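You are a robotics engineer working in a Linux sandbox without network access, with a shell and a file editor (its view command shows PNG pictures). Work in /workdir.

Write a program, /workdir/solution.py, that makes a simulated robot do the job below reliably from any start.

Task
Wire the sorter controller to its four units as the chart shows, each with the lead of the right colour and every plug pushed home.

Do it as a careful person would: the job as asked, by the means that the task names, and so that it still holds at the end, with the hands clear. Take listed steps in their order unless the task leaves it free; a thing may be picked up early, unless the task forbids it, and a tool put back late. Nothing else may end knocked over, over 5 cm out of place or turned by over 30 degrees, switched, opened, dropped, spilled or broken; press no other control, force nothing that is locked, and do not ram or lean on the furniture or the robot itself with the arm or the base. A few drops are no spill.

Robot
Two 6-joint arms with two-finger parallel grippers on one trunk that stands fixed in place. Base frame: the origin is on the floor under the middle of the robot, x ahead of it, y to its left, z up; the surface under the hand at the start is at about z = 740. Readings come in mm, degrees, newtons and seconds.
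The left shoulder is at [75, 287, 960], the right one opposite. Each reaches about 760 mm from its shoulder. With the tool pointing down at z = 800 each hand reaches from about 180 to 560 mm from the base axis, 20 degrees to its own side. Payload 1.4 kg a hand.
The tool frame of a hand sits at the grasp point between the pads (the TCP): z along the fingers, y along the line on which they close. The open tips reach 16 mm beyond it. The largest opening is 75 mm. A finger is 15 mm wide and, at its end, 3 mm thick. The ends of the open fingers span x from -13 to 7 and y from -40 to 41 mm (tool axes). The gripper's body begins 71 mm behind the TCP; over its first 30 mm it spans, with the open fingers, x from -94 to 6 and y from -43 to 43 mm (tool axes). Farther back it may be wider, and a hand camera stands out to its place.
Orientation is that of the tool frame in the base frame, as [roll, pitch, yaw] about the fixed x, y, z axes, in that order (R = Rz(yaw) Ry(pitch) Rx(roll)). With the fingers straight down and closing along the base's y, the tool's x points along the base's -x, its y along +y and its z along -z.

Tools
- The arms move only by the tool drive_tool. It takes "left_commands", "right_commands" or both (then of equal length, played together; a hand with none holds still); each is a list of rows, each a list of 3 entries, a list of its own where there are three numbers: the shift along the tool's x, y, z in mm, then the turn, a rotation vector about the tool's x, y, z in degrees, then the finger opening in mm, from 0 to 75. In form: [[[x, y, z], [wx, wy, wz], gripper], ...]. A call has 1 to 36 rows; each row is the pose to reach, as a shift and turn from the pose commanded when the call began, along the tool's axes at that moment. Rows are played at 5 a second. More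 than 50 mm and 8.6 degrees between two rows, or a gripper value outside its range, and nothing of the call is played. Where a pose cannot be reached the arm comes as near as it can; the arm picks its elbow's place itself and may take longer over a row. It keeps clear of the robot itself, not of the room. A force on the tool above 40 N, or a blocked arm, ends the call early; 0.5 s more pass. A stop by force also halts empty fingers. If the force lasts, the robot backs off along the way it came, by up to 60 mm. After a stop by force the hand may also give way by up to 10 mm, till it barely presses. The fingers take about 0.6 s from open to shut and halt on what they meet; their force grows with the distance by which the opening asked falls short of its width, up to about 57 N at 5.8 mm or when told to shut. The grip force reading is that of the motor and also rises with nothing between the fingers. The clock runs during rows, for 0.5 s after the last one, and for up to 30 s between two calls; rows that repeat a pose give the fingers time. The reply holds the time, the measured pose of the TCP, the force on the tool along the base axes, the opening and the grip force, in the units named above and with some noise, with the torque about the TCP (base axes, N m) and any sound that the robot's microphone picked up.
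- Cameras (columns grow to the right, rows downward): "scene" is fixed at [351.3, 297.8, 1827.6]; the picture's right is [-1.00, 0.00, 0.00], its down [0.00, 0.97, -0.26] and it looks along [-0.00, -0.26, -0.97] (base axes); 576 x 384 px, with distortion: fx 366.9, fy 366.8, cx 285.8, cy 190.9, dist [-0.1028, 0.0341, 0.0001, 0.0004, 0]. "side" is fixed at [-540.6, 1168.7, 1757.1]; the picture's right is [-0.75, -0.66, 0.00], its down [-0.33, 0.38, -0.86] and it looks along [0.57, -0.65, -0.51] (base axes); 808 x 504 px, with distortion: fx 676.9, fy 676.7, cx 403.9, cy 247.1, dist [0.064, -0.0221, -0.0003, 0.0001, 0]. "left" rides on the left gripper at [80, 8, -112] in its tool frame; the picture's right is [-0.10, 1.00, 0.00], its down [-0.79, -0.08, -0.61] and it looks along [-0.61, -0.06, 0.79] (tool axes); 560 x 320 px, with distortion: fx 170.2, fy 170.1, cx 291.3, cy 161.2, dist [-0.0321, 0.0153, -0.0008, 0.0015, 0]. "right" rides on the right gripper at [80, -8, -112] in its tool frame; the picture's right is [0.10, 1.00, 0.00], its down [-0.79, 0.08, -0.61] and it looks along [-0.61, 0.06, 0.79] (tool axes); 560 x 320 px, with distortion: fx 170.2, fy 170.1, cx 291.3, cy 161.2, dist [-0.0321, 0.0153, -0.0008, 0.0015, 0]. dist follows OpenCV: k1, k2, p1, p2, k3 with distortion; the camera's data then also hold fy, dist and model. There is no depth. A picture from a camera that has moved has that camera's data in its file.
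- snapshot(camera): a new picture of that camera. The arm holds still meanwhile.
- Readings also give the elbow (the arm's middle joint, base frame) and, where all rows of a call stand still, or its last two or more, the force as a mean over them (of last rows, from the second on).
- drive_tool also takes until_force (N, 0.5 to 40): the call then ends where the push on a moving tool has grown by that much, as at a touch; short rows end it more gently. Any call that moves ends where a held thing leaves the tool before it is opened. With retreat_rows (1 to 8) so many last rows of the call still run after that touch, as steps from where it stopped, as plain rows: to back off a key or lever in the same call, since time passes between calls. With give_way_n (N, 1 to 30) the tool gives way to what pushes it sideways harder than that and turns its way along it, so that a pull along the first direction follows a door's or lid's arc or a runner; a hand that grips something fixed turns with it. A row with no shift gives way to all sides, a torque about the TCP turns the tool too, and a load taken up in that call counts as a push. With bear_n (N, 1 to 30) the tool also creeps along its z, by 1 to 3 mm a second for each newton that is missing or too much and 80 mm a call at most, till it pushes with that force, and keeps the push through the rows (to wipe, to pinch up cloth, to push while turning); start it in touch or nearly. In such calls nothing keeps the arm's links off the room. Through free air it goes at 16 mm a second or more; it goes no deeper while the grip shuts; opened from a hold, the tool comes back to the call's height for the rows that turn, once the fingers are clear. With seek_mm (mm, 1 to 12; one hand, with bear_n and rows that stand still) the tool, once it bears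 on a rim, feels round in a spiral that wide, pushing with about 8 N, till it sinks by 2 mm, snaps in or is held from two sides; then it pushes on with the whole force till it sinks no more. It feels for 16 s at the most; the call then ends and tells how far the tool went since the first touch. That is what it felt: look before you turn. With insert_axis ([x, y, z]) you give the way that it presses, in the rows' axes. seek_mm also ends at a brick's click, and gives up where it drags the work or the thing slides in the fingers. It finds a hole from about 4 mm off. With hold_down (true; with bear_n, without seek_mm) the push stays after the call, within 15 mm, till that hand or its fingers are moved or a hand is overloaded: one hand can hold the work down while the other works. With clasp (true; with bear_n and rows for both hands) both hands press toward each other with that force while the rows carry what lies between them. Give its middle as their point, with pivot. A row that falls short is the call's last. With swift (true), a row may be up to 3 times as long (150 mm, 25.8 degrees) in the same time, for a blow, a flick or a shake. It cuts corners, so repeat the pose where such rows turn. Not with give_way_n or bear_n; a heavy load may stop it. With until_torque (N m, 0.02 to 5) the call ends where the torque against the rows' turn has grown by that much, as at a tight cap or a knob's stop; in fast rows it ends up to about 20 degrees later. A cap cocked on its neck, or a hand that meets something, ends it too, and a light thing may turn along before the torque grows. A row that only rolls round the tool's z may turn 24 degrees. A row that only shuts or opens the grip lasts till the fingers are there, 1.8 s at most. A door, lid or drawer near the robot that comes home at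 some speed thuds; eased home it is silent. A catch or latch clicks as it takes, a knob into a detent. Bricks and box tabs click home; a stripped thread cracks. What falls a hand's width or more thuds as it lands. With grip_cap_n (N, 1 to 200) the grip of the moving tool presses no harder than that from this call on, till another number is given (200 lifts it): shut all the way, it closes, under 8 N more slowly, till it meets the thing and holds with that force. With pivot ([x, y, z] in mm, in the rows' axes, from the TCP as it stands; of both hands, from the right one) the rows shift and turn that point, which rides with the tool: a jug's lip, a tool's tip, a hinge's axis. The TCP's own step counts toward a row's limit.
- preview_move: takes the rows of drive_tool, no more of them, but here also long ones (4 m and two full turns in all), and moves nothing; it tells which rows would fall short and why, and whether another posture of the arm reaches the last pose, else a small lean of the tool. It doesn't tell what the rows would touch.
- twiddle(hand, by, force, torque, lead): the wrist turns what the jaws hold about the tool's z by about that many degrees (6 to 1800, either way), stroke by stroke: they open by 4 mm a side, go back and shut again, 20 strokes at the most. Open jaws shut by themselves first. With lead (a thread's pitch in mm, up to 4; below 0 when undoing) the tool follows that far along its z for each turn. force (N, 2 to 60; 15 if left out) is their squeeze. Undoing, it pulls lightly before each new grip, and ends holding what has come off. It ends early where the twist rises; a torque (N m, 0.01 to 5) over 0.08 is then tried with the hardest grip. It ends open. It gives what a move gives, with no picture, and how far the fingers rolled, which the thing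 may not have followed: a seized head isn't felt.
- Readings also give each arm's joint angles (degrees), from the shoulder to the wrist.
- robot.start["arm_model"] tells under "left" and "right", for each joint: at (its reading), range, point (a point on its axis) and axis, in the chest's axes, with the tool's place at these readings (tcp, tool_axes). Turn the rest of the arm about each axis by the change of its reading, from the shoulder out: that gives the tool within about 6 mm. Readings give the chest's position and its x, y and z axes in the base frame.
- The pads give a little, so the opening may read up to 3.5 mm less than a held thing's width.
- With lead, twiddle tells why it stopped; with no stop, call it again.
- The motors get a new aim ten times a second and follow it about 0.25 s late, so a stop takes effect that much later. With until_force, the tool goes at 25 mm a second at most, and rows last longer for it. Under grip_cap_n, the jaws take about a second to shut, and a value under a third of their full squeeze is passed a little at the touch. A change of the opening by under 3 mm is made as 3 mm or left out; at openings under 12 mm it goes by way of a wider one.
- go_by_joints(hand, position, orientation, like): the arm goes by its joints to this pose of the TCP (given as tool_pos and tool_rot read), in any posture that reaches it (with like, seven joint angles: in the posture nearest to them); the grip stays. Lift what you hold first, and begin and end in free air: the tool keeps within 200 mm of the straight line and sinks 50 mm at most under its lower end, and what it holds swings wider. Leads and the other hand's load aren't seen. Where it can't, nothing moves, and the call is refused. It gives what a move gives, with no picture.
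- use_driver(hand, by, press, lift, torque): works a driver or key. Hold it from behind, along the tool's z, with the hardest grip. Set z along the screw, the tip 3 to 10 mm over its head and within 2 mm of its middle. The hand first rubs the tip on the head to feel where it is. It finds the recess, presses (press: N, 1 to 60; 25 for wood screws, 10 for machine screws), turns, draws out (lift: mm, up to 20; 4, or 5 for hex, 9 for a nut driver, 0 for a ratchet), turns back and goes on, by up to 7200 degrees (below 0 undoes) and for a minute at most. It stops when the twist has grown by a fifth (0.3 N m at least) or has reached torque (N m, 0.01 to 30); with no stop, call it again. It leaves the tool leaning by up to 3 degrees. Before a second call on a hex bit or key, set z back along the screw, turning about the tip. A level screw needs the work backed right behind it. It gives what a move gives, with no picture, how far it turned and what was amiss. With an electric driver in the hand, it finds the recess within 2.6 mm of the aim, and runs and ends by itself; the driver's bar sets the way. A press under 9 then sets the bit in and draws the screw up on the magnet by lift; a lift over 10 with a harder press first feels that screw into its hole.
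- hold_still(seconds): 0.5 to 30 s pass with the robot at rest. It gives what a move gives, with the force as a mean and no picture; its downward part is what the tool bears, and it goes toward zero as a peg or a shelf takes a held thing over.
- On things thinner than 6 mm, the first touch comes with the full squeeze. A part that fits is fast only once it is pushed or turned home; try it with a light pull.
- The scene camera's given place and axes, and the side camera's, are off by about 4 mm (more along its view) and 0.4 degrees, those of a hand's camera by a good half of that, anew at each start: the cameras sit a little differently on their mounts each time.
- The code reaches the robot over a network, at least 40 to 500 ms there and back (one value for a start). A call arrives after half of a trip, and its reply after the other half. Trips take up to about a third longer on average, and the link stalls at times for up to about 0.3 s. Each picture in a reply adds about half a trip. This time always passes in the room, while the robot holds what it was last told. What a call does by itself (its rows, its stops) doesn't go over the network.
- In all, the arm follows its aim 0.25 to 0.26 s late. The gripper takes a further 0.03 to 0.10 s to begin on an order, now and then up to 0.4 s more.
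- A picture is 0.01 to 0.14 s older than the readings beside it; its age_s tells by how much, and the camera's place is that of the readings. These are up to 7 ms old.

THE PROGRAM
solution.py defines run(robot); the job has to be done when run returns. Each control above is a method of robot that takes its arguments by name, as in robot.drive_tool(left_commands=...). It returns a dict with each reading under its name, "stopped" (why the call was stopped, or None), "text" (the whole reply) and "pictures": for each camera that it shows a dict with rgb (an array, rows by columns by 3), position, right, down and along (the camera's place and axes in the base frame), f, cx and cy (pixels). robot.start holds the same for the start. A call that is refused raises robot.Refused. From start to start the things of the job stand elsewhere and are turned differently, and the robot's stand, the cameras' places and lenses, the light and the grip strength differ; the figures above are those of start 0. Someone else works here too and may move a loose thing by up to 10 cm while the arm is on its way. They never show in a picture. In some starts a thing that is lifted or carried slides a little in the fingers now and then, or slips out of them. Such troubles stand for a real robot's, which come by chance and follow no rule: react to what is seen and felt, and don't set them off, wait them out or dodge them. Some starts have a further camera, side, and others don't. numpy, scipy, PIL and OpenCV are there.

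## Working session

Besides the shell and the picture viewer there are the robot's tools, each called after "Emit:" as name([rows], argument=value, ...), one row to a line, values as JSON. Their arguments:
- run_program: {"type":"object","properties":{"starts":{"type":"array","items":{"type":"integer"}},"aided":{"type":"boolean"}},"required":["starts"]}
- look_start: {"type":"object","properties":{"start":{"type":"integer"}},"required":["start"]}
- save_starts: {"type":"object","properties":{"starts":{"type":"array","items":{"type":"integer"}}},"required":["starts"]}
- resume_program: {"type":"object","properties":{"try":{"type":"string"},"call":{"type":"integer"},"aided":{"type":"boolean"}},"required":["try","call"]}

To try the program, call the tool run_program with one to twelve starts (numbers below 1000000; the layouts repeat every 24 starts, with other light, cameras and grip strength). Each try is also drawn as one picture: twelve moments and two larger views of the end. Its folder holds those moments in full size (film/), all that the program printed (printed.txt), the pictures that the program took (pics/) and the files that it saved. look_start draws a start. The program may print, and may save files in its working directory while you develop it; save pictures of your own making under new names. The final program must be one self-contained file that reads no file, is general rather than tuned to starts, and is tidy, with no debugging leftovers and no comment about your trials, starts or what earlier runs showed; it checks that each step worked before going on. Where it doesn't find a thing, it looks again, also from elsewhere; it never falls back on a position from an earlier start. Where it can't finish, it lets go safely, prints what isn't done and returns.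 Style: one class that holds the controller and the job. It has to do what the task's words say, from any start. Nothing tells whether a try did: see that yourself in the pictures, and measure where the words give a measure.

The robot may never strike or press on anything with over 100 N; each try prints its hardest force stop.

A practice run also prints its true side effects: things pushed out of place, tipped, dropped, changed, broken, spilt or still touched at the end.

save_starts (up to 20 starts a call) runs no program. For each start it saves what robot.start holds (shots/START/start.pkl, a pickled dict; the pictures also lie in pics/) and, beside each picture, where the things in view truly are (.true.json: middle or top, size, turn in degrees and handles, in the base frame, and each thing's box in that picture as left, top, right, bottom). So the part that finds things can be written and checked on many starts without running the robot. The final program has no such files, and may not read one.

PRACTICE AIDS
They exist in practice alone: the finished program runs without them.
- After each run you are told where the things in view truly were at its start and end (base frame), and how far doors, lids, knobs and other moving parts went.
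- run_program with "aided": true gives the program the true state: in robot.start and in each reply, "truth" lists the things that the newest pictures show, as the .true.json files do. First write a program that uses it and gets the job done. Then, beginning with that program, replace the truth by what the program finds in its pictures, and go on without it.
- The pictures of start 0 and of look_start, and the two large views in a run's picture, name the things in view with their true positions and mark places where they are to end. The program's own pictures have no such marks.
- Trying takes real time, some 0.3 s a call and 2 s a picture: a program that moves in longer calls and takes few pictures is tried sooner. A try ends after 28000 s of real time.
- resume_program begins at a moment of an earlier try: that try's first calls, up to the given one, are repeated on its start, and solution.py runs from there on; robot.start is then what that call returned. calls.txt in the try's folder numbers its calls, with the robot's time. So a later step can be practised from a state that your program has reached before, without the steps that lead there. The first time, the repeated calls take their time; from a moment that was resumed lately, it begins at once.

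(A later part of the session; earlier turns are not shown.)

View /workdir/v/b.png

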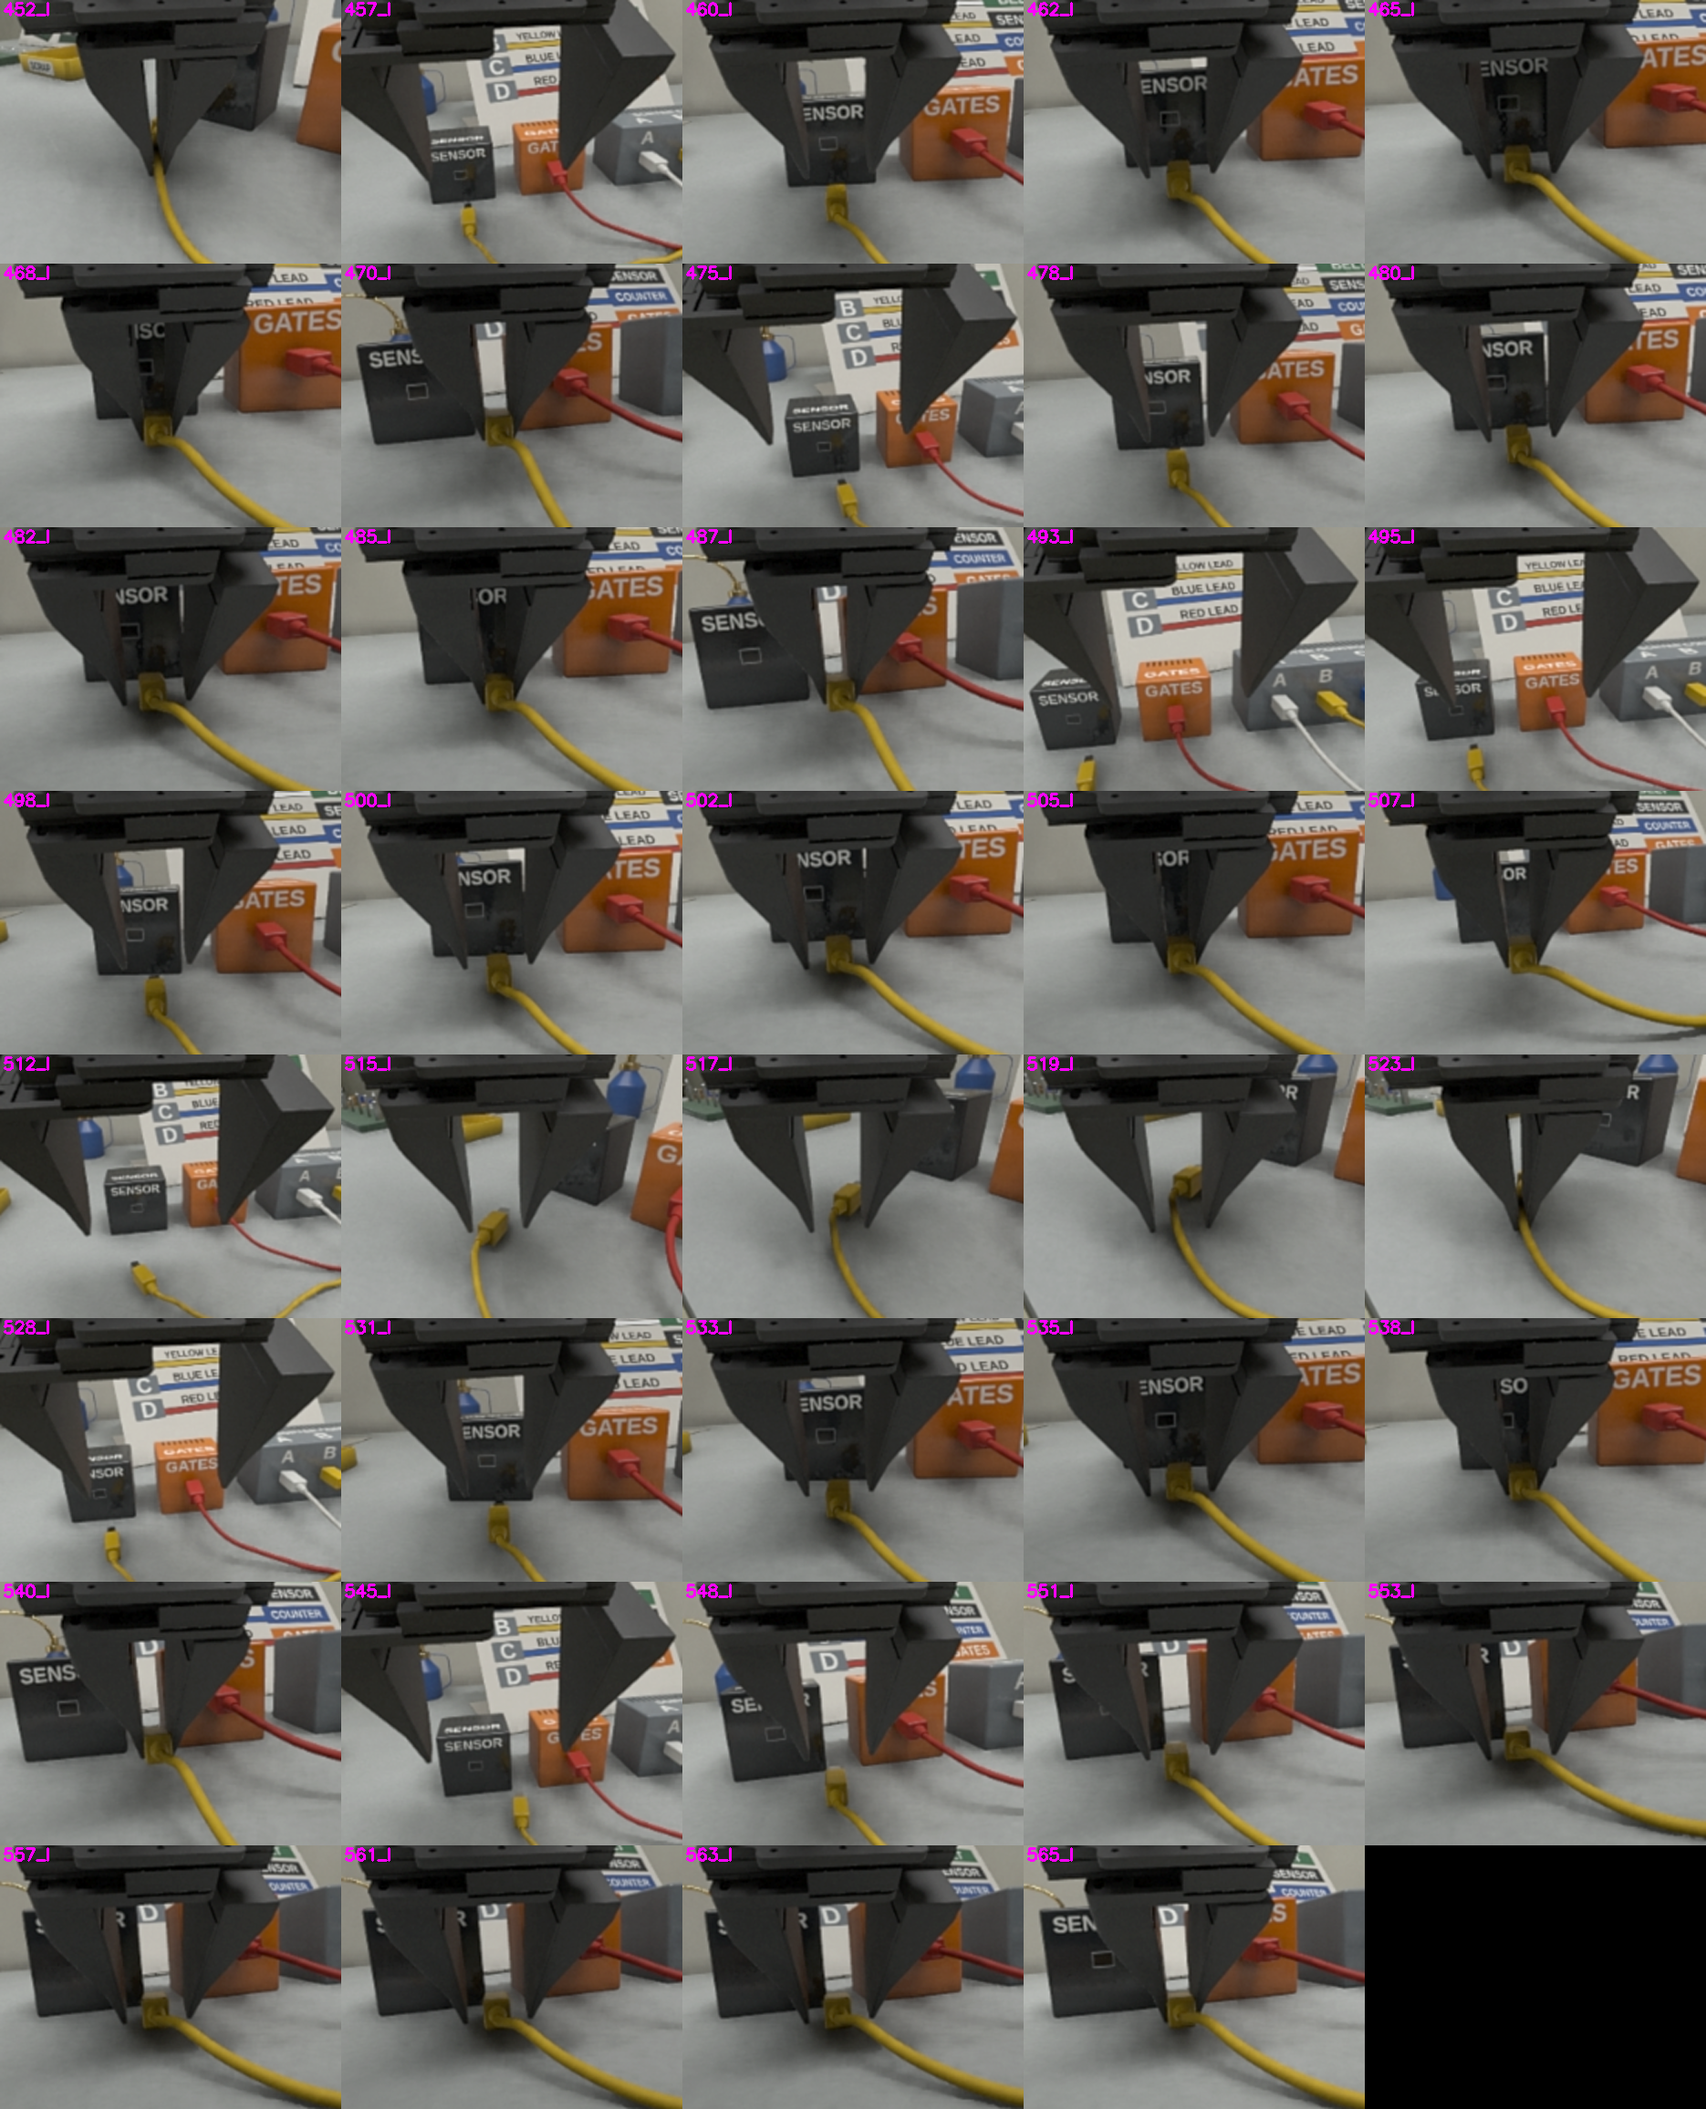

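View /workdir/v/a.png

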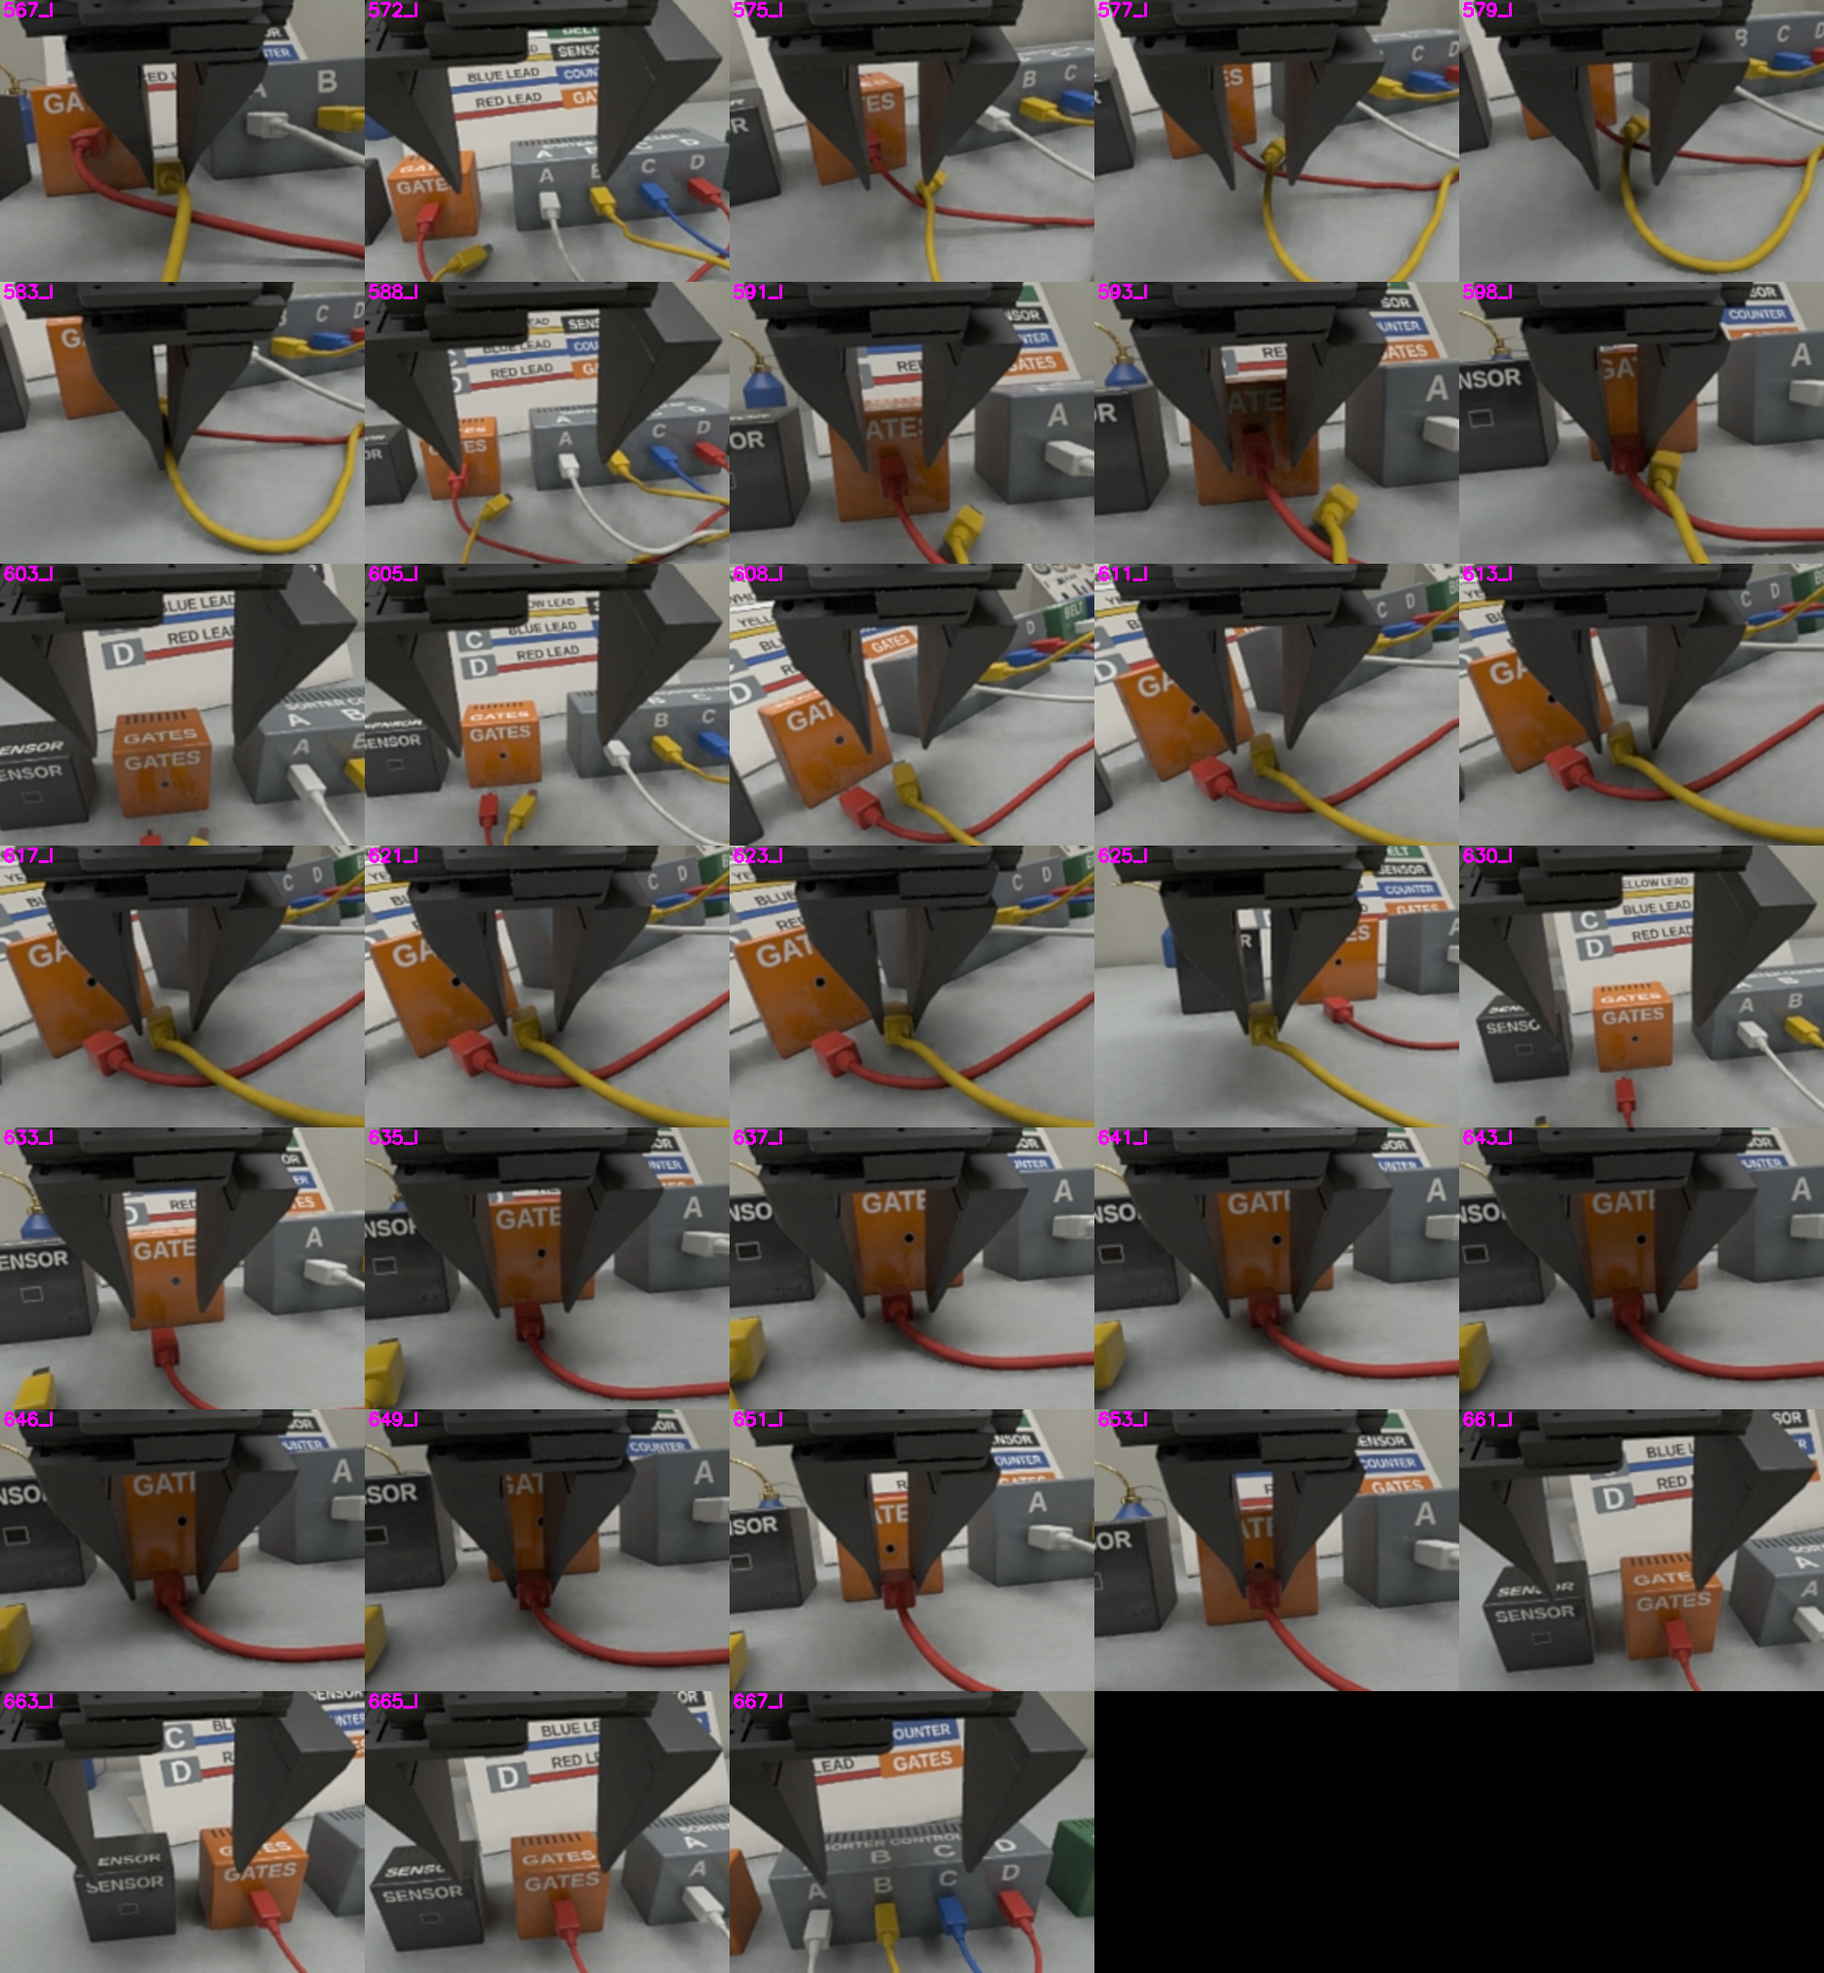

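```bash
cd /workdir && cat src/10_geo.py src/20_arm.py src/30_motion.py; cat mkres.py ed.py
```

```text
    # ------------------------------------------------------------------ geometry

    @staticmethod
    def pose(position=(0, 0, 0), yaw=0.0, pitch=0.0, roll=0.0):
        """A pose from a position and angles; a positive pitch raises the x axis."""
        matrix = np.eye(4)
        matrix[:3, :3] = Rotation.from_euler("xyz", [roll, -pitch, yaw], degrees=True).as_matrix()
        matrix[:3, 3] = position
        return matrix

    @staticmethod
    def angles(pose):
        """Yaw, pitch and roll of a pose."""
        roll, pitch, yaw = Rotation.from_matrix(pose[:3, :3]).as_euler("xyz", degrees=True)
        return np.array([yaw, -pitch, roll])

    @staticmethod
    def apply(pose, points):
        return np.asarray(points, float) @ pose[:3, :3].T + pose[:3, 3]

    @staticmethod
    def screw(twist):
        """The motion of a twist: three turns in radians, then three shifts."""
        a, b, c, x, y, z = twist
        return expm(np.array([[0, -c, b, x], [c, 0, -a, y], [-b, a, 0, z], [0, 0, 0, 0]], float))

    @staticmethod
    def unit(vectors):
        return vectors / (np.linalg.norm(vectors, axis=-1, keepdims=True) + 1e-9)

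    @staticmethod
    def grid(*axes):
        return np.stack(np.meshgrid(*axes, indexing="ij"), -1).reshape(-1, len(axes))

    def hand_pose(self, tip, yaw=0.0, tilt=None, roll=0.0):
        """The tool pose that has the fingertips at a point, leaning forward by the tilt."""
        level = self.pose(tip, yaw, 0, roll)
        lean = self.pose(pitch=self.TILT if tilt is None else tilt)
        return level @ lean @ np.diag([-1.0, 1, -1, 1]) @ self.pose(-self.FINGERTIP)

    def row_solids(self):
        return [(np.array([0, y - width / 2, 0]), np.array([depth, y + width / 2, height]))
                for y, width, depth, height, _ in self.BOXES]

    def body_solid(self):
        return self.BODY * [-1, -0.5, -0.5], self.BODY * [0, 0.5, 0.5]

    @staticmethod
    def behind(solids, eye, points, inset=2.0):
        """Which points are hidden from the eye by any of the solids."""
        sight = eye - points + 1e-9
        hidden = np.zeros(len(points), bool)
        for low, high in solids:
            one, other = (low + inset - points) / sight, (high - inset - points) / sight
            enter, leave = np.minimum(one, other).max(1), np.maximum(one, other).min(1)
            hidden |= (enter < leave) & (leave > 0) & (enter < 1)
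        return hidden

    # ------------------------------------------------------------------ arm model

    def new_arm(self, hand):
        """An arm's geometry and the estimate of how far its readings are off.

        The error's terms are six joint offsets, the sag of two joints, a shift of
        the arm's foot, and a turn and a shift that hold near the last picture only.
        """
        model = self.robot.start["arm_model"][hand]
        chest = np.array(self.robot.start["chest position"], float)
        joints = [i for i, (low, high) in enumerate(model["range"]) if high > low]
        home = np.eye(4)
        home[:3, :3] = Rotation.from_matrix(np.array(model["tool_axes"]).T).as_matrix()
        home[:3, 3] = chest + model["tcp"]
        spread = np.r_[np.radians([1.0, 2, 2, 3, 3, 3, 1.5, 1]), 10, 10, 3, np.zeros(6)]
        return SimpleNamespace(
            joints=joints, home=home, at=np.array(model["at"])[joints],
            limits=np.array(model["range"])[joints], points=np.array(model["point"])[joints] + chest,
            axes=self.unit(np.array(model["axis"])[joints]), error=np.zeros(17),
            doubt=np.diag(spread ** 2), last_seen=np.zeros(3), parked=False, adrift=False,
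            commanded=self.read_pose(hand), opening=min(75.0, self.reading[hand + "_width"]))

    def read_pose(self, hand):
        """The tool's pose in the base frame as the motors read it."""
        roll, pitch, yaw = self.reading[hand + "_tool_rot"]
        return self.pose(self.reading[hand + "_tool_pos"], yaw, -pitch, roll)

    def read_joints(self, hand):
        return np.array(self.reading[hand + "_joint angles"], float)[self.arms[hand].joints]

    def chain(self, hand, joints):
        """Tool pose, joint axes and points on them, in the base frame."""
        arm = self.arms[hand]
        turns = Rotation.from_rotvec(arm.axes * (joints - arm.at)[:, None], degrees=True).as_matrix()
        moved, axes, points = np.eye(4), [], []
        for axis, point, turn in zip(arm.axes, arm.points, turns):
            axes.append(moved[:3, :3] @ axis)
            points.append(self.apply(moved, point))
            step = np.eye(4)
            step[:3, :3], step[:3, 3] = turn, point - turn @ point
            moved = moved @ step
        return moved @ arm.home, np.array(axes), np.array(points)

    def solve_joints(self, hand, target, joints=(0.0, 30, 110, 0, 90, 0)):
        """Joint angles for a base-frame tool pose, and by how much they miss it."""
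        limits = self.arms[hand].limits
        joints = np.array(joints)
        for _ in range(25):
            tool, axes, points = self.chain(hand, joints)
            turn = Rotation.from_matrix(target[:3, :3] @ tool[:3, :3].T).as_rotvec()
            miss = np.r_[200 * turn, target[:3, 3] - tool[:3, 3]]
            if np.linalg.norm(miss) < 0.02:
                break
            slope = np.c_[200 * axes, np.cross(axes, tool[:3, 3] - points)].T
            step = np.degrees(np.linalg.solve(slope.T @ slope + 50 * np.eye(6), slope.T @ miss))
            step /= max(1.0, np.abs(step).max() / 25)
            joints = np.clip(joints + step, limits[:, 0], limits[:, 1])
        return joints, np.linalg.norm(miss)

    def error_terms(self, hand, joints):
        """The world twist that each term of the arm's error causes."""
        tool, axes, points = self.chain(hand, joints)
        to_world = np.linalg.inv(self.row)
        axes, points = axes @ to_world[:3, :3].T, self.apply(to_world, points)
        tcp = self.apply(to_world, tool[:3, 3])
        offsets = np.c_[axes, np.cross(points, axes)]
        load = np.sum(np.cross(points[4] - points, [0, 0, -1]) * axes, 1) / 400
        shifts = np.c_[np.zeros((3, 3)), np.eye(3)]
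        turns = np.c_[np.eye(3), np.cross(tcp, np.eye(3))]
        return np.vstack([offsets, (offsets * load[:, None])[1:3], shifts, turns, shifts]).T

    def correction(self, hand, joints):
        """What turns a base-frame pose as read into the true pose in the world."""
        twist = self.error_terms(hand, joints) @ self.arms[hand].error
        return self.screw(twist) @ np.linalg.inv(self.row)

    def tool(self, hand):
        """The true pose of the tool."""
        return self.correction(hand, self.read_joints(hand)) @ self.read_pose(hand)

    def as_read(self, hand, target):
        """The pose that the motors read when the tool truly has the target pose."""
        aim = self.row @ target
        for _ in range(2):
            aim = np.linalg.inv(self.correction(hand, self.solve_joints(hand, aim)[0])) @ target
        return aim

    # ------------------------------------------------------------------ motion

    @staticmethod
    def line(start, end, step):
        """Poses in even steps after the start, up to and with the end."""
        shift = end[:3, 3] - start[:3, 3]
        turn = Rotation.from_matrix(start[:3, :3].T @ end[:3, :3]).as_rotvec(degrees=True)
        count = int(max(1, np.ceil(np.linalg.norm(shift) / step),
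                        np.ceil(np.linalg.norm(turn) / min(8.0, step / 6 + 1.5))))
        poses = np.tile(start, (count, 1, 1))
        shares = np.arange(1, count + 1)[:, None] / count
        poses[:, :3, :3] = start[:3, :3] @ Rotation.from_rotvec(shares * turn, degrees=True).as_matrix()
        poses[:, :3, 3] += shares * shift
        return list(poses)

    def play(self, hand, poses, **options):
        """Drives through base-frame poses; tells whether nothing stopped the arm."""
        arm = self.arms[hand]
        for first in range(0, len(poses), 36):
            part = poses[first:first + 36]
            steps = [np.linalg.inv(arm.commanded) @ pose for pose in part]
            rows = [[step[:3, 3].tolist(), Rotation.from_matrix(step[:3, :3]).as_rotvec(degrees=True).tolist(),
                     float(arm.opening)] for step in steps]
            self.reading = self.robot.drive_tool(**{hand + "_commands": rows}, **options)
            self.heard |= {sound for sound in ("snap", "pop") if sound in str(self.reading.get("heard"))}
            arm.commanded, arm.parked = part[-1], False
            if self.reading.get("heard"): log(self.robot.n, "   heard", self.reading["heard"])  # dbg
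            if self.reading["stopped"] or "out of reach" in self.reading["text"]:
                log(self.robot.n, "   STOP", self.reading["stopped"] or "out of reach")  # dbg
                arm.commanded, arm.adrift = self.read_pose(hand), True
                return False
        return True

    def resync(self, hand):
        """After a stop the commanded pose is known only roughly; this sets it anew, in free air."""
        arm, pose = self.arms[hand], self.read_pose(hand)
        try:
            self.reading = self.robot.go_by_joints(
                hand=hand, position=list(self.reading[hand + "_tool_pos"]),
                orientation=list(self.reading[hand + "_tool_rot"]), like=list(self.reading[hand + "_joint angles"]))
        except self.robot.Refused:
            pass
        arm.commanded, arm.adrift = pose, False

    def follow(self, hand, path, forces=None, point=(0, 0, 0), **options):
        """Drives along base-frame poses, pushing at a point of the tool with a force for each.

        The joints are soft and have friction, so each is commanded ahead by what it
        trails and by what it gives under the force.
        """
        arm = self.arms[hand]
        joints = self.solve_joints(hand, self.read_pose(hand), self.read_joints(hand))[0]
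        slack = self.solve_joints(hand, arm.commanded, joints)[0] - joints - self.DROOP
        slack = np.clip(slack, -1.3 * self.FRICTION, 1.3 * self.FRICTION)
        commands = [arm.commanded]
        for pose, force in zip(path, np.zeros((len(path), 3)) if forces is None else forces):
            before, joints = joints, self.solve_joints(hand, pose, joints)[0]
            way = np.sign(joints - before)
            wanted = way * np.maximum(way * slack, 0.8 * self.FRICTION)
            slack += (wanted - slack) * np.clip(np.abs(joints - before) / 0.1, 0, 1)
            tool, axes, points = self.chain(hand, joints)
            give = np.degrees(np.cross(axes, self.apply(tool, point) - points) @ force / 1000 / self.STIFFNESS)
            give /= max(1.0, np.linalg.norm(give @ axes) / self.MOST_GIVE)
            command = self.chain(hand, joints + slack + self.DROOP + give)[0] @ np.linalg.inv(tool) @ pose
            commands += self.line(commands[-1], command, 48.0)
        return self.play(hand, commands[1:], **options)

    def move(self, hand, *targets, step=25.0, **options):
        """Takes the tool through world poses along straight lines."""
        path = [self.read_pose(hand)]
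        for target in targets:
            path += self.line(path[-1], self.as_read(hand, target), step)
        return self.follow(hand, path[1:] + path[-1:], **options)

    def press(self, hand, poses, pushes, point):
        """Goes through world poses near by, pushing toward the boxes with so many newtons in each."""
        to_base = np.linalg.inv(self.correction(hand, self.read_joints(hand)))
        return self.follow(hand, to_base @ np.array(poses), np.outer(pushes, to_base[:3, 0]), point)

    def set_fingers(self, hand, opening, **options):
        self.arms[hand].opening = opening
        if not self.play(hand, [self.arms[hand].commanded] * 3, **options):
            self.play(hand, [self.arms[hand].commanded] * 3, **options)

    def tip(self, hand):
        return self.apply(self.tool(hand), self.FINGERTIP)

    def way_up(self, hand):
        """The poses, if any, that take a low hand back from the boxes and up to where it is free."""
        x, _, z = self.tip(hand)
        if z > self.FREE_HEIGHT - 15:
            return []
        poses = [self.pose((np.clip(-50 - x, -20, 0) - back, 0, self.FREE_HEIGHT - z)) @ self.tool(hand)
                 for back in range(0, 81, 20)]
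        return [max(poses, key=lambda pose: min(self.ease(hand, pose), -6))]

    def park(self, hand):
        """Takes a hand to its own side, high and clear of the work."""
        arm, place = self.arms[hand], (340, 470 if hand == "left" else -470, self.BENCH_Z + 210)
        for _ in range(3):
            if not arm.parked:
                arm.parked = self.rise_and_move(hand, np.linalg.inv(self.row) @ self.hand_pose(place, 0, 20))

    def rise_and_move(self, hand, target):
        """Takes the empty hand up and then to a pose in free air; tells whether it got there."""
        if self.arms[hand].adrift:
            if self.way_up(hand):
                self.move(hand, *self.way_up(hand))
            self.resync(hand)
        return self.move(hand, *self.way_up(hand), target, step=40)

    def travel(self, hand, target, opening):
        """Takes the empty hand to a pose in free air, with the other one out of the way."""
        self.park(self.HANDS[1 - self.HANDS.index(hand)])
        if self.way_up(hand):
            self.move(hand, *self.way_up(hand))
        self.arms[hand].opening = opening
        return self.rise_and_move(hand, target)

"""mkres.py RUN:CALL:SOCKET ... : a solution.py that, resumed at one of these moments, handles that socket once"""
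import sys,re,os
from t_truth import row_of
cases=[]
for a in sys.argv[1:]:
    run,n,s=a.split(':'); t=[float(l.split()[1]) for l in open(f'runs/{run}/calls.txt') if l.split()[0]==n][0]
    cases.append((t,[float(x) for x in row_of(run)[:2]],s))
open('exp/res.py','w').write(f'''def run(robot):
    J = SorterWiring(Recorder(robot))
    t, row, socket = min({cases}, key=lambda c: abs(c[0] - robot.start["t"]))
    J.row = J.pose((*row, 740))
    try:
        for y in (240, -240, 0): J.inspect(y)
        J.latched = {{s for s in J.seated if J.seated[s] < 1.2}}
        if socket == "ALL": J.fill_sockets()
        for s in socket.split(",") if socket != "ALL" else ():
            if s[0] == "+": J.push_again(s[1:])
            elif s not in J.seated: J.handle(s, J.locate(s), True)
        log("END", J.seated)
    except Exception:
        log(_tb.format_exc()); raise
''')
os.system('python3 mk.py res'); print(cases)
def sub(f,a,b,n=1):
    s=open('/workdir/src/'+f).read(); assert s.count(a)==n,(f,a,s.count(a)); open('/workdir/src/'+f,'w').write(s.replace(a,b))
def cut(f,start,end,new):
    s=open('/workdir/src/'+f).read(); a=s.index(start); b=s.index(end,a); open('/workdir/src/'+f,'w').write(s[:a]+new+s[b:])
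```

```bash
cd /workdir && grep -n "def look" -A48 src/40_view.py; cat src/50_plugs.py
```

```text
221:    def look(self, hand):
222-        """A hand picture, matched to the row; the match also corrects the arm's readings."""
223-        arm, view = self.arms[hand], self.hand_view(hand)
224-        self.sort_colours(view, self.bench_mask(view))
225-        tcp = self.tool(hand)[:3, 3]
226-        kept = np.exp(-np.linalg.norm(tcp - arm.last_seen) / 100 - 0.05)
227-        fading = np.r_[np.ones(11), np.full(6, kept)]
228-        fresh = np.r_[np.zeros(11), np.radians([0.35] * 3), [1.0] * 3] ** 2 * (1 - kept ** 2)
229-        arm.error, arm.last_seen = arm.error * fading, tcp
230-        arm.doubt = arm.doubt * np.outer(fading, fading) + np.diag(fresh)
231-        terms = self.error_terms(hand, self.read_joints(hand))
232-        prior = terms @ arm.doubt @ terms.T
233-        guess = self.tool(hand) @ view.on_tool
234-        found = self.fit(view, self.row_edges, np.linalg.inv(guess), prior, (6, 4, 3, 2, 1.5))
235-        if found.agree < 0.76 and found.count > 60:
236-            found = self.search_row(view, guess, tcp, prior, found)
237-        view.placed = found.agree > 0.56 and found.count > 40
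238-        if view.placed:
239-            gain = arm.doubt @ terms.T @ np.linalg.inv(prior)
240-            left = np.linalg.inv(np.linalg.inv(prior) + found.gained)
241-            arm.doubt = arm.doubt - gain @ (prior - left) @ gain.T
242-            for _ in range(3):
243-                gap = np.linalg.inv(self.tool(hand) @ view.on_tool @ found.pose)
244-                arm.error = arm.error + gain @ np.r_[Rotation.from_matrix(gap[:3, :3]).as_rotvec(), gap[:3, 3]]
245-        view.pose = self.tool(hand) @ view.on_tool
246-        view.match = found  # dbg
247-        self.mark_white(view)
248-        self.mark_crossings(view)
249-        self.robot.note("look", (view.pose, self.tool(hand), found.agree, view.placed, list(self.seated)))  # dbg
250-        return view
251-
252-    def search_row(self, view, guess, tcp, prior, best):
253-        """Looks for a better match of the row by trying turns of the hand about its wrist."""
254-        wrist = (guess[:3, 3] + tcp) / 2 + (0, 0, 60)
255-        turns = self.grid(*[np.arange(-8, 8.1, 1.0)] * 3)
256-        turns = Rotation.from_rotvec(turns, degrees=True).as_matrix()
257-        candidates = np.tile(guess, (len(turns), 1, 1))
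258-        candidates[:, :3] = turns @ (self.pose(-wrist) @ guess)[:3]
259-        candidates[:, :3, 3] += wrist
260-        swing = np.c_[np.eye(3), np.cross(wrist, np.eye(3))].T
261-        loose = prior + swing @ swing.T * 0.03 ** 2 + np.diag([0, 0, 0, 5, 5, 5]) ** 2
262-        for index in np.argsort(-self.row_scores(view, candidates))[:24:2]:
263-            found = self.fit(view, self.row_edges, np.linalg.inv(candidates[index]), loose, (8, 6, 4, 3, 2, 1.5))
264-            if found.agree > max(0.66, best.agree + 0.04):
265-                best = found
266-            if best.agree > 0.86:
267-                break
268-        return best
269-
    # ------------------------------------------------------------------ finding plugs

    def mark_white(self, view):
        """Adds the map of white: what is pale and brighter than the bench around it."""
        view.boxes = np.zeros(view.free.shape, np.uint8)
        for number, solid in enumerate(self.row_solids(), 1):
            self.paint_solid(view, view.boxes, solid, number)
        view.boxes = cv2.dilate(view.boxes, np.ones((3, 3)))
        plain = view.free * (view.boxes == 0) * (view.pale > 0.5) * (view.brightness > 0.5)
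        corner, cell, size = np.array([-330.0, -690.0]), 3.0, (150, 460)
        cells = corner + cell * self.grid(*map(np.arange, size))
        cells = self.pixels(view, np.c_[cells, np.full(len(cells), 7.0)]).reshape(*size, 2)
        shade, known = self.sample(view.brightness, cells), self.sample(np.float32(plain), cells) > 0.99
        spread = [cv2.GaussianBlur(np.float32(layer), (0, 0), 8) + 1e-4 for layer in (shade * known, known)]
        shade = np.uint8(np.clip(np.where(known, shade, spread[0] / spread[1]) * 130, 0, 255))
        shade = np.float32(cv2.medianBlur(shade, 21)) / 130
        rows, columns = np.indices(view.free.shape)
        places, view.depth = self.on_plane(view, np.stack([columns, rows], -1), 7.0)
        view.places, view.depth = places.reshape(*rows.shape, 3), view.depth.reshape(rows.shape)
        ground = self.sample(shade, np.clip((view.places[..., :2] - corner) / cell, 0, np.subtract(size, 1))[..., ::-1])
        view.colours["white"] = np.float32(view.pale * np.clip((view.brightness / ground - 1.05) / 0.1, 0, 1))

    def mark_crossings(self, view):
        """Adds for each colour the map of the other leads, and lets it run on beneath them."""
        seen, view.others = {colour: view.colours[colour] for colour in self.CHART}, {}
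        for colour, match in seen.items():
            others = np.max([seen[other] for other in seen if other != colour], axis=0) * (view.boxes == 0)
            view.others[colour] = cv2.dilate(others, np.ones((3, 3))) * (1 - match)
            closed = cv2.morphologyEx(match, cv2.MORPH_CLOSE, cv2.getStructuringElement(cv2.MORPH_ELLIPSE, (13, 13)))
            view.colours[colour] = np.maximum(match, np.minimum(closed, view.others[colour]))

    def evidence(self, view, colour, place):
        """Two layers: 1 on a plug's colour, -1 off it and 0 where there is no telling; and what may hide it."""
        match = view.colours[colour]
        signs = (2 * match - 1) * view.unblocked
        same = [number for number, box in enumerate(self.BOXES, 1) if box[4] == colour]
        signs[np.isin(view.boxes, same)] = 0
        if place[0] > 0:
            signs[(view.boxes > 0) & (match < 0.5)] = 0
        return np.float32(np.dstack([signs, view.others[colour] * (1 - match) * view.unblocked]))

    def plug_template(self, view, colour, pose):
        """Weights for the evidence around a plug in that pose, and their upper left pixel."""
        def outline(points):
            return self.pixels(view, self.apply(pose, points))

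        def taper(*rings):
            return outline([(x, r * np.cos(a), r * np.sin(a)) for x, r in rings for a in np.arange(8) * np.pi / 4])

        low, high = self.body_solid()
        body = self.grid(*zip(low, high))
        around = outline(self.grid(*zip(low - (12, 4, 3), high + (7, 4, 3))))
        if around.min() < -999:
            return None, None
        corner = np.floor(around.min(0)) - 2
        layers = np.zeros(np.int32(around.max(0) - corner + 4)[::-1], np.uint8)
        parts = [(around, 1), (taper((-28, 4.5), (-48, 5.5)), 0), (taper((-28, 4.2), (-42, 2.8)), 2)]
        if colour == "white":
            parts += [(outline(body), 0), (outline(body[body[:, 2] > 0]), 2)]
        else:
            parts += [(outline(body), 2)]
        for pixels, layer in parts:
            self.paint(layers, pixels - corner, layer)
        inside, outside = layers == 2, layers == 1
        return np.float32(inside / max(1, inside.sum()) - outside / max(1, outside.sum())), corner

    def match_plug(self, view, signs, colour, middle, yaw, pitch):
        """Score and pose of the best place near the middle for a plug with these angles."""
        lean = np.radians(pitch)
        height = 14 * abs(np.sin(lean)) + 7 * np.cos(lean)
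        centre = self.on_plane(view, self.pixels(view, middle[None]), height)[0][0]
        pose = self.pose(centre, yaw, pitch) @ self.pose((14, 0, 0))
        template, corner = self.plug_template(view, colour, pose)
        if template is None or template.size > 90000:
            return -2.0, pose
        play = int(2 + 8 * view.focus[0] / np.linalg.norm(centre - view.pose[:3, 3]))
        window = np.indices(np.array(template.shape) + 2 * play)[::-1].transpose(1, 2, 0) + corner - play
        shown, hidden = cv2.split(self.sample(signs, window, cv2.INTER_NEAREST))
        excused = np.minimum(1.5 * cv2.matchTemplate(hidden, np.maximum(template, 0), cv2.TM_CCORR), 0.6)
        _, score, _, shift = cv2.minMaxLoc(cv2.matchTemplate(shown, template, cv2.TM_CCORR) + excused)
        pose[:3, 3] += self.on_plane(view, self.pixels(view, centre[None]) + shift - play, height)[0][0] - centre
        return score, pose

    def find_plugs(self, view, colour, near=None, within=60.0):
        """The plugs of a colour that lie on the bench in a picture, the likeliest first."""
        mask = (view.colours[colour] > 0.5) & (view.unblocked > 0)
        if colour in ("white", "blue"):
            mask &= view.boxes == 0
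        mask = np.uint8(mask)
        for socket in set(self.CHART[colour]) & set(self.seated):
            low, high = self.apply(self.socket_pose(socket), [(-46, -11, -10), (0, 11, 10)])
            self.paint_solid(view, mask, (low, high), 0)
        thickness = cv2.distanceTransform(mask, cv2.DIST_L2, 5) * view.depth / view.focus[0]
        x, y = view.places[..., 0], view.places[..., 1]
        bulky = cv2.distanceTransform(np.uint8(thickness < 14), cv2.DIST_L2, 5) * view.depth / view.focus[0] < 30
        beyond = x > np.where(np.abs(y) < 325, 88, 150)
        thickness[(x < -270) | beyond | (np.abs(y) > 505) | (view.depth > 480) | bulky] = 0
        if near is not None:
            thickness[np.hypot(x - near[0], y - near[1]) > within] = 0
        plugs = []
        while thickness.max() > (3.0 if colour == "white" else 3.8) and len(plugs) < 10:
            middle = view.places[np.unravel_index(thickness.argmax(), thickness.shape)]
            thickness[np.hypot(x - middle[0], y - middle[1]) < 16] = 0
            plugs.append(self.measure_plug(view, colour, middle))
        found = []
        for plug in sorted(plugs, key=lambda plug: -plug.score):
            if plug.score > 1.25 and all(self.apart(plug, other) > 24 for other in found):
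                found.append(plug)
        return found

    def tail(self, view, colour, pose):
        """How much more of a lead shows behind a plug in that pose than before it."""
        back, aside = self.grid(np.arange(18, 62, 3.0), np.linspace(-1, 1, 21)).T
        eye, shares = self.apply(np.linalg.inv(pose), view.pose[:3, 3]), []
        for way in (-1, 1):
            points = np.c_[way * back - 14, aside * (2 + 0.012 * (back - 18) ** 2), 0.08 * (18 - back)]
            open_to_view = ~self.behind([self.body_solid()], eye, points, -3.0)
            seen = self.sample(view.colours[colour], self.pixels(view, self.apply(pose, points))) * open_to_view
            shares.append(seen.reshape(-1, 21).max(1).sum() / max(4, open_to_view[10::21].sum()))
        return min(shares[0], 1.0) - min(shares[1], 1.0)

    def measure_plug(self, view, colour, middle):
        """Fits a plug lying on the bench to a patch of its colour."""
        signs = self.evidence(view, colour, middle)
        matches = [self.match_plug(view, signs, colour, middle, yaw, 0) for yaw in range(-180, 180, 15)]
        score, pose = max(matches, key=lambda match: match[0] + 0.4 * self.tail(view, colour, match[1])
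                          + 0.08 * match[1][0, 0])
        for turns, pitches in (((-8, -4, 0, 4, 8), (0,)), ((-4, 0, 4), (0, 10, 20))):
            if score > 0.7:
                middle, yaw = self.apply(pose, (-14, 0, 0)), self.angles(pose)[0]
                matches = [(*self.match_plug(view, signs, colour, middle, yaw + turn, pitch), pitch)
                           for turn in turns for pitch in pitches]
                score, pose, _ = max(matches, key=lambda match: match[0] - 0.004 * match[2])
        plug = SimpleNamespace(colour=colour, pose=pose, score=score + 0.3 * self.tail(view, colour, pose), view=view)
        if plug.score > 1.1:
            fitted, agree = self.refine(view, pose)
            plug.pose, plug.score = fitted if agree > 0.7 else pose, plug.score + 0.8 * (agree - 0.75)
        return plug

    def refine(self, view, pose):
        """A lying plug's pose after a fit of its edges, and how well they agree."""
        prior = np.diag([0.03, 0.03, 0.07, 2, 2, 0.5]) ** 2
        found = self.fit(view, self.plug_edges, np.linalg.inv(view.pose) @ pose, prior, (3, 2, 1.5))
        return view.pose @ found.pose, found.agree

    def attitudes(self, plug):
        """The poses with the nose or the tail in the air that would look like the plug in its picture."""
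        middle, yaw = self.apply(plug.pose, (-14, 0, 0)), self.angles(plug.pose)[0]
        signs, poses = self.evidence(plug.view, plug.colour, middle), []
        for pitch in (-30, -20, -10, 10, 20):
            matches = [self.match_plug(plug.view, signs, plug.colour, middle, yaw + turn, pitch)
                       for turn in range(-42, 43, 6)]
            poses += [self.refine(plug.view, pose)[0] for _, pose in sorted(matches, key=lambda match: -match[0])[:3]]
        return poses

    def apart(self, plug, other):
        return np.linalg.norm(self.apply(plug.pose, (-14, 0, 0)) - self.apply(other.pose, (-14, 0, 0)))
```

```bash
cd /workdir && for f in runs/0{4,5}*/log.txt; do awk -v f=$f '/== (connect|shift)/{s=$0} /shut 1[23]\./{print f, s, "|", $0}' $f; done | cut -c1-150; python3 - <<'EOF'
import glob,os
d='/workdir/runs/057_start154'
snaps=[l.split() for l in open(d+'/calls.txt') if 'snapshot' in l]
fs=[os.path.basename(f) for f in sorted(glob.glob(d+'/pics/*.png')) if not os.path.basename(f).startswith('000')]
print(len(snaps),len(fs))
for s,f in zip(snaps,fs):
    if f[:3] in('347','372','374','381','398','418','457','475','545'): print(s,f)
EOF
grep -n "def row_of" -A12 t_truth.py; cat dev.py | head -60
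```

```text
runs/040_start30/log.txt 157 == connect SENSOR 502.4 | 165    shut 13.3 49.6
runs/040_start30/log.txt 288 == connect SENSOR 767.3 | 300    shut 13.3 50.1
runs/043_start30/log.txt 11 == connect SENSOR 525.4 | 19    shut 13.3 50.0
runs/043_start30/log.txt 27 == connect SENSOR 547.4 | 40    shut 13.3 50.6
runs/043_start30/log.txt 48 == connect SENSOR 573.1 | 56    shut 12.9 49.9
runs/043_start30/log.txt 64 == connect SENSOR 596.8 | 77    shut 13.3 50.2
runs/045_start30/log.txt 11 == connect SENSOR 522.2 | 19    shut 13.3 50.0
runs/045_start30/log.txt 27 == connect SENSOR 545.5 | 35    shut 13.3 50.3
runs/046_start30/log.txt 11 == connect SENSOR 522.5 | 19    shut 13.3 50.0
runs/046_start30/log.txt 27 == connect SENSOR 546.2 | 39    shut 13.3 50.3
219 219
['303', '524.2', 's', 'snapshot'] 347_left.png
['327', '563.8', 's', 'snapshot'] 372_left.png
['329', '569.8', 's', 'snapshot'] 374_left.png
['335', '585.1', 's', 'snapshot'] 381_left.png
['351', '617.6', 's', 'snapshot'] 398_left.png
['370', '646.5', 's', 'snapshot'] 418_left.png
['408', '704.1', 's', 'snapshot'] 457_left.png
['425', '729.7', 's', 'snapshot'] 475_left.png
['493', '831.5', 's', 'snapshot'] 545_left.png
13:def row_of(run):
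14-    s=int(run.split('start')[1].split('_')[0])%24; return rows[s]
15-if __name__=='__main__':
16-    run=sys.argv[1]; R=records(run); row=row_of(run); cols=sys.argv[2]; lo,hi=(int(sys.argv[3]),int(sys.argv[4])) if len(sys.argv)>3 else (0,9999)
17-    last=[]
18-    for n,(name,kw,o) in enumerate(R):
19-        if isinstance(o,str): continue
20-        new=[]
21-        for c,f,a,p in plugs(o,row):
22-            if c[0] not in cols: continue
23-            if not any(c==c2 and np.abs(f-f2).max()<1.3 and abs(a-a2)<2.5 for c2,f2,a2,p2 in last):
24-                new.append('%s(%.0f,%.0f,%.0f|%d,%d)'%(c[0],*f,a,p))
25-                same=[i for i,x in enumerate(last) if x[0]==c]
"""offline helpers: assemble the class, replay saved pictures"""
import glob, pickle, types, numpy as np, cv2, os
np.set_printoptions(precision=2,suppress=True,linewidth=200)
def source(parts=None):
    return ''.join(open(f).read() for f in sorted(glob.glob('/workdir/src/*.py')))
def load():
    m=types.ModuleType('sol'); m.log=lambda *a:(print(*a) if m.verbose else None); m.verbose=False; m.f1=lambda a:'[' + ' '.join('%.1f' % x for x in a) + ']'; exec(compile(source(),'/workdir/v/asm.py','exec'),m.__dict__); open('/workdir/v/asm.py','w').write(source()); return m
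class Fake:
    def __init__(s,start): s.start=start; s.next=None
    n=0
    def note(s,*a): pass
    def snapshot(s,camera): return s.next
def draw(J,view,edges,pose,im,k,col=(0,255,0)):
    e=edges(np.linalg.inv(pose)[:3,3],1.5); uv=J.project(view,J.apply(pose,e[:,:3]))
    for a in uv:
        if a[0]>-999: cv2.circle(im,tuple(np.int32(((a+.5)*k-.5)*8)),7,col,-1,cv2.LINE_AA,3)
def big(view,k): return cv2.resize(np.uint8(255*view.rgb[...,::-1]**.8),None,fx=k,fy=k,interpolation=cv2.INTER_CUBIC)
def records(run):
    f=open(glob.glob(f'/workdir/runs/{run}/rec.pkl')[0],'rb'); out=[]
    while True:
        try: out.append(pickle.load(f))
        except EOFError: return [r for r in out if not isinstance(r[2],str)]
class Replay:
    class Refused(Exception): pass
    class Ended(BaseException): pass
    def __init__(s,run): s.rec=records(run); s.start=s.rec[0][2]; s.n=0
    def note(s,*a): pass
    def __getattr__(s,name):
        def call(**kw):
            s.n+=1
            if s.n>=len(s.rec) or s.rec[s.n][0]!=name: raise s.Ended(f'{s.n} {name}')
            o=s.rec[s.n][2]
            if isinstance(o,str): raise s.Refused(o)
            return o
        return call
def replay_views(m,run,upto=10**9):
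    """runs look() over every hand picture of a recorded run"""
    R=records(run); f=Fake(R[0][2]); J=m.SorterWiring(f); out={}
    for n,(name,kw,o) in enumerate(R[:upto+1]):
        if n==0 or isinstance(o,str): continue
        if name=='snapshot':
            f.next=o
            if kw['camera']=='scene': J.row,_=J.find_row('scene')
            elif kw['camera'] in J.HANDS: out[n]=J.look(kw['camera']); out[n].tool=J.tool(kw['camera']); out[n].reading=J.reading
        elif 't' in o: J.reading=o
    return J,out
def zoom(J,v,P,K=8,size=(300,220),extra=()):
    im=big(v,K); 
    raw=im.copy(); draw(J,v,J.plug_edges,np.linalg.inv(v.pose)@P,im,K)
    for pts in extra:
        for a in J.pixels(v,J.apply(P,pts)): cv2.circle(im,tuple(np.int32((a+.5)*K)),2,(255,0,255),-1)
    c=np.int32(J.pixels(v,J.apply(P,[(-14,0,0)]))[0]*K); c=np.clip(c,size,[560*K-size[0],320*K-size[1]])
    return [i[c[1]-size[1]:c[1]+size[1],c[0]-size[0]:c[0]+size[0]][::-1,::-1] for i in (raw,im)]
```

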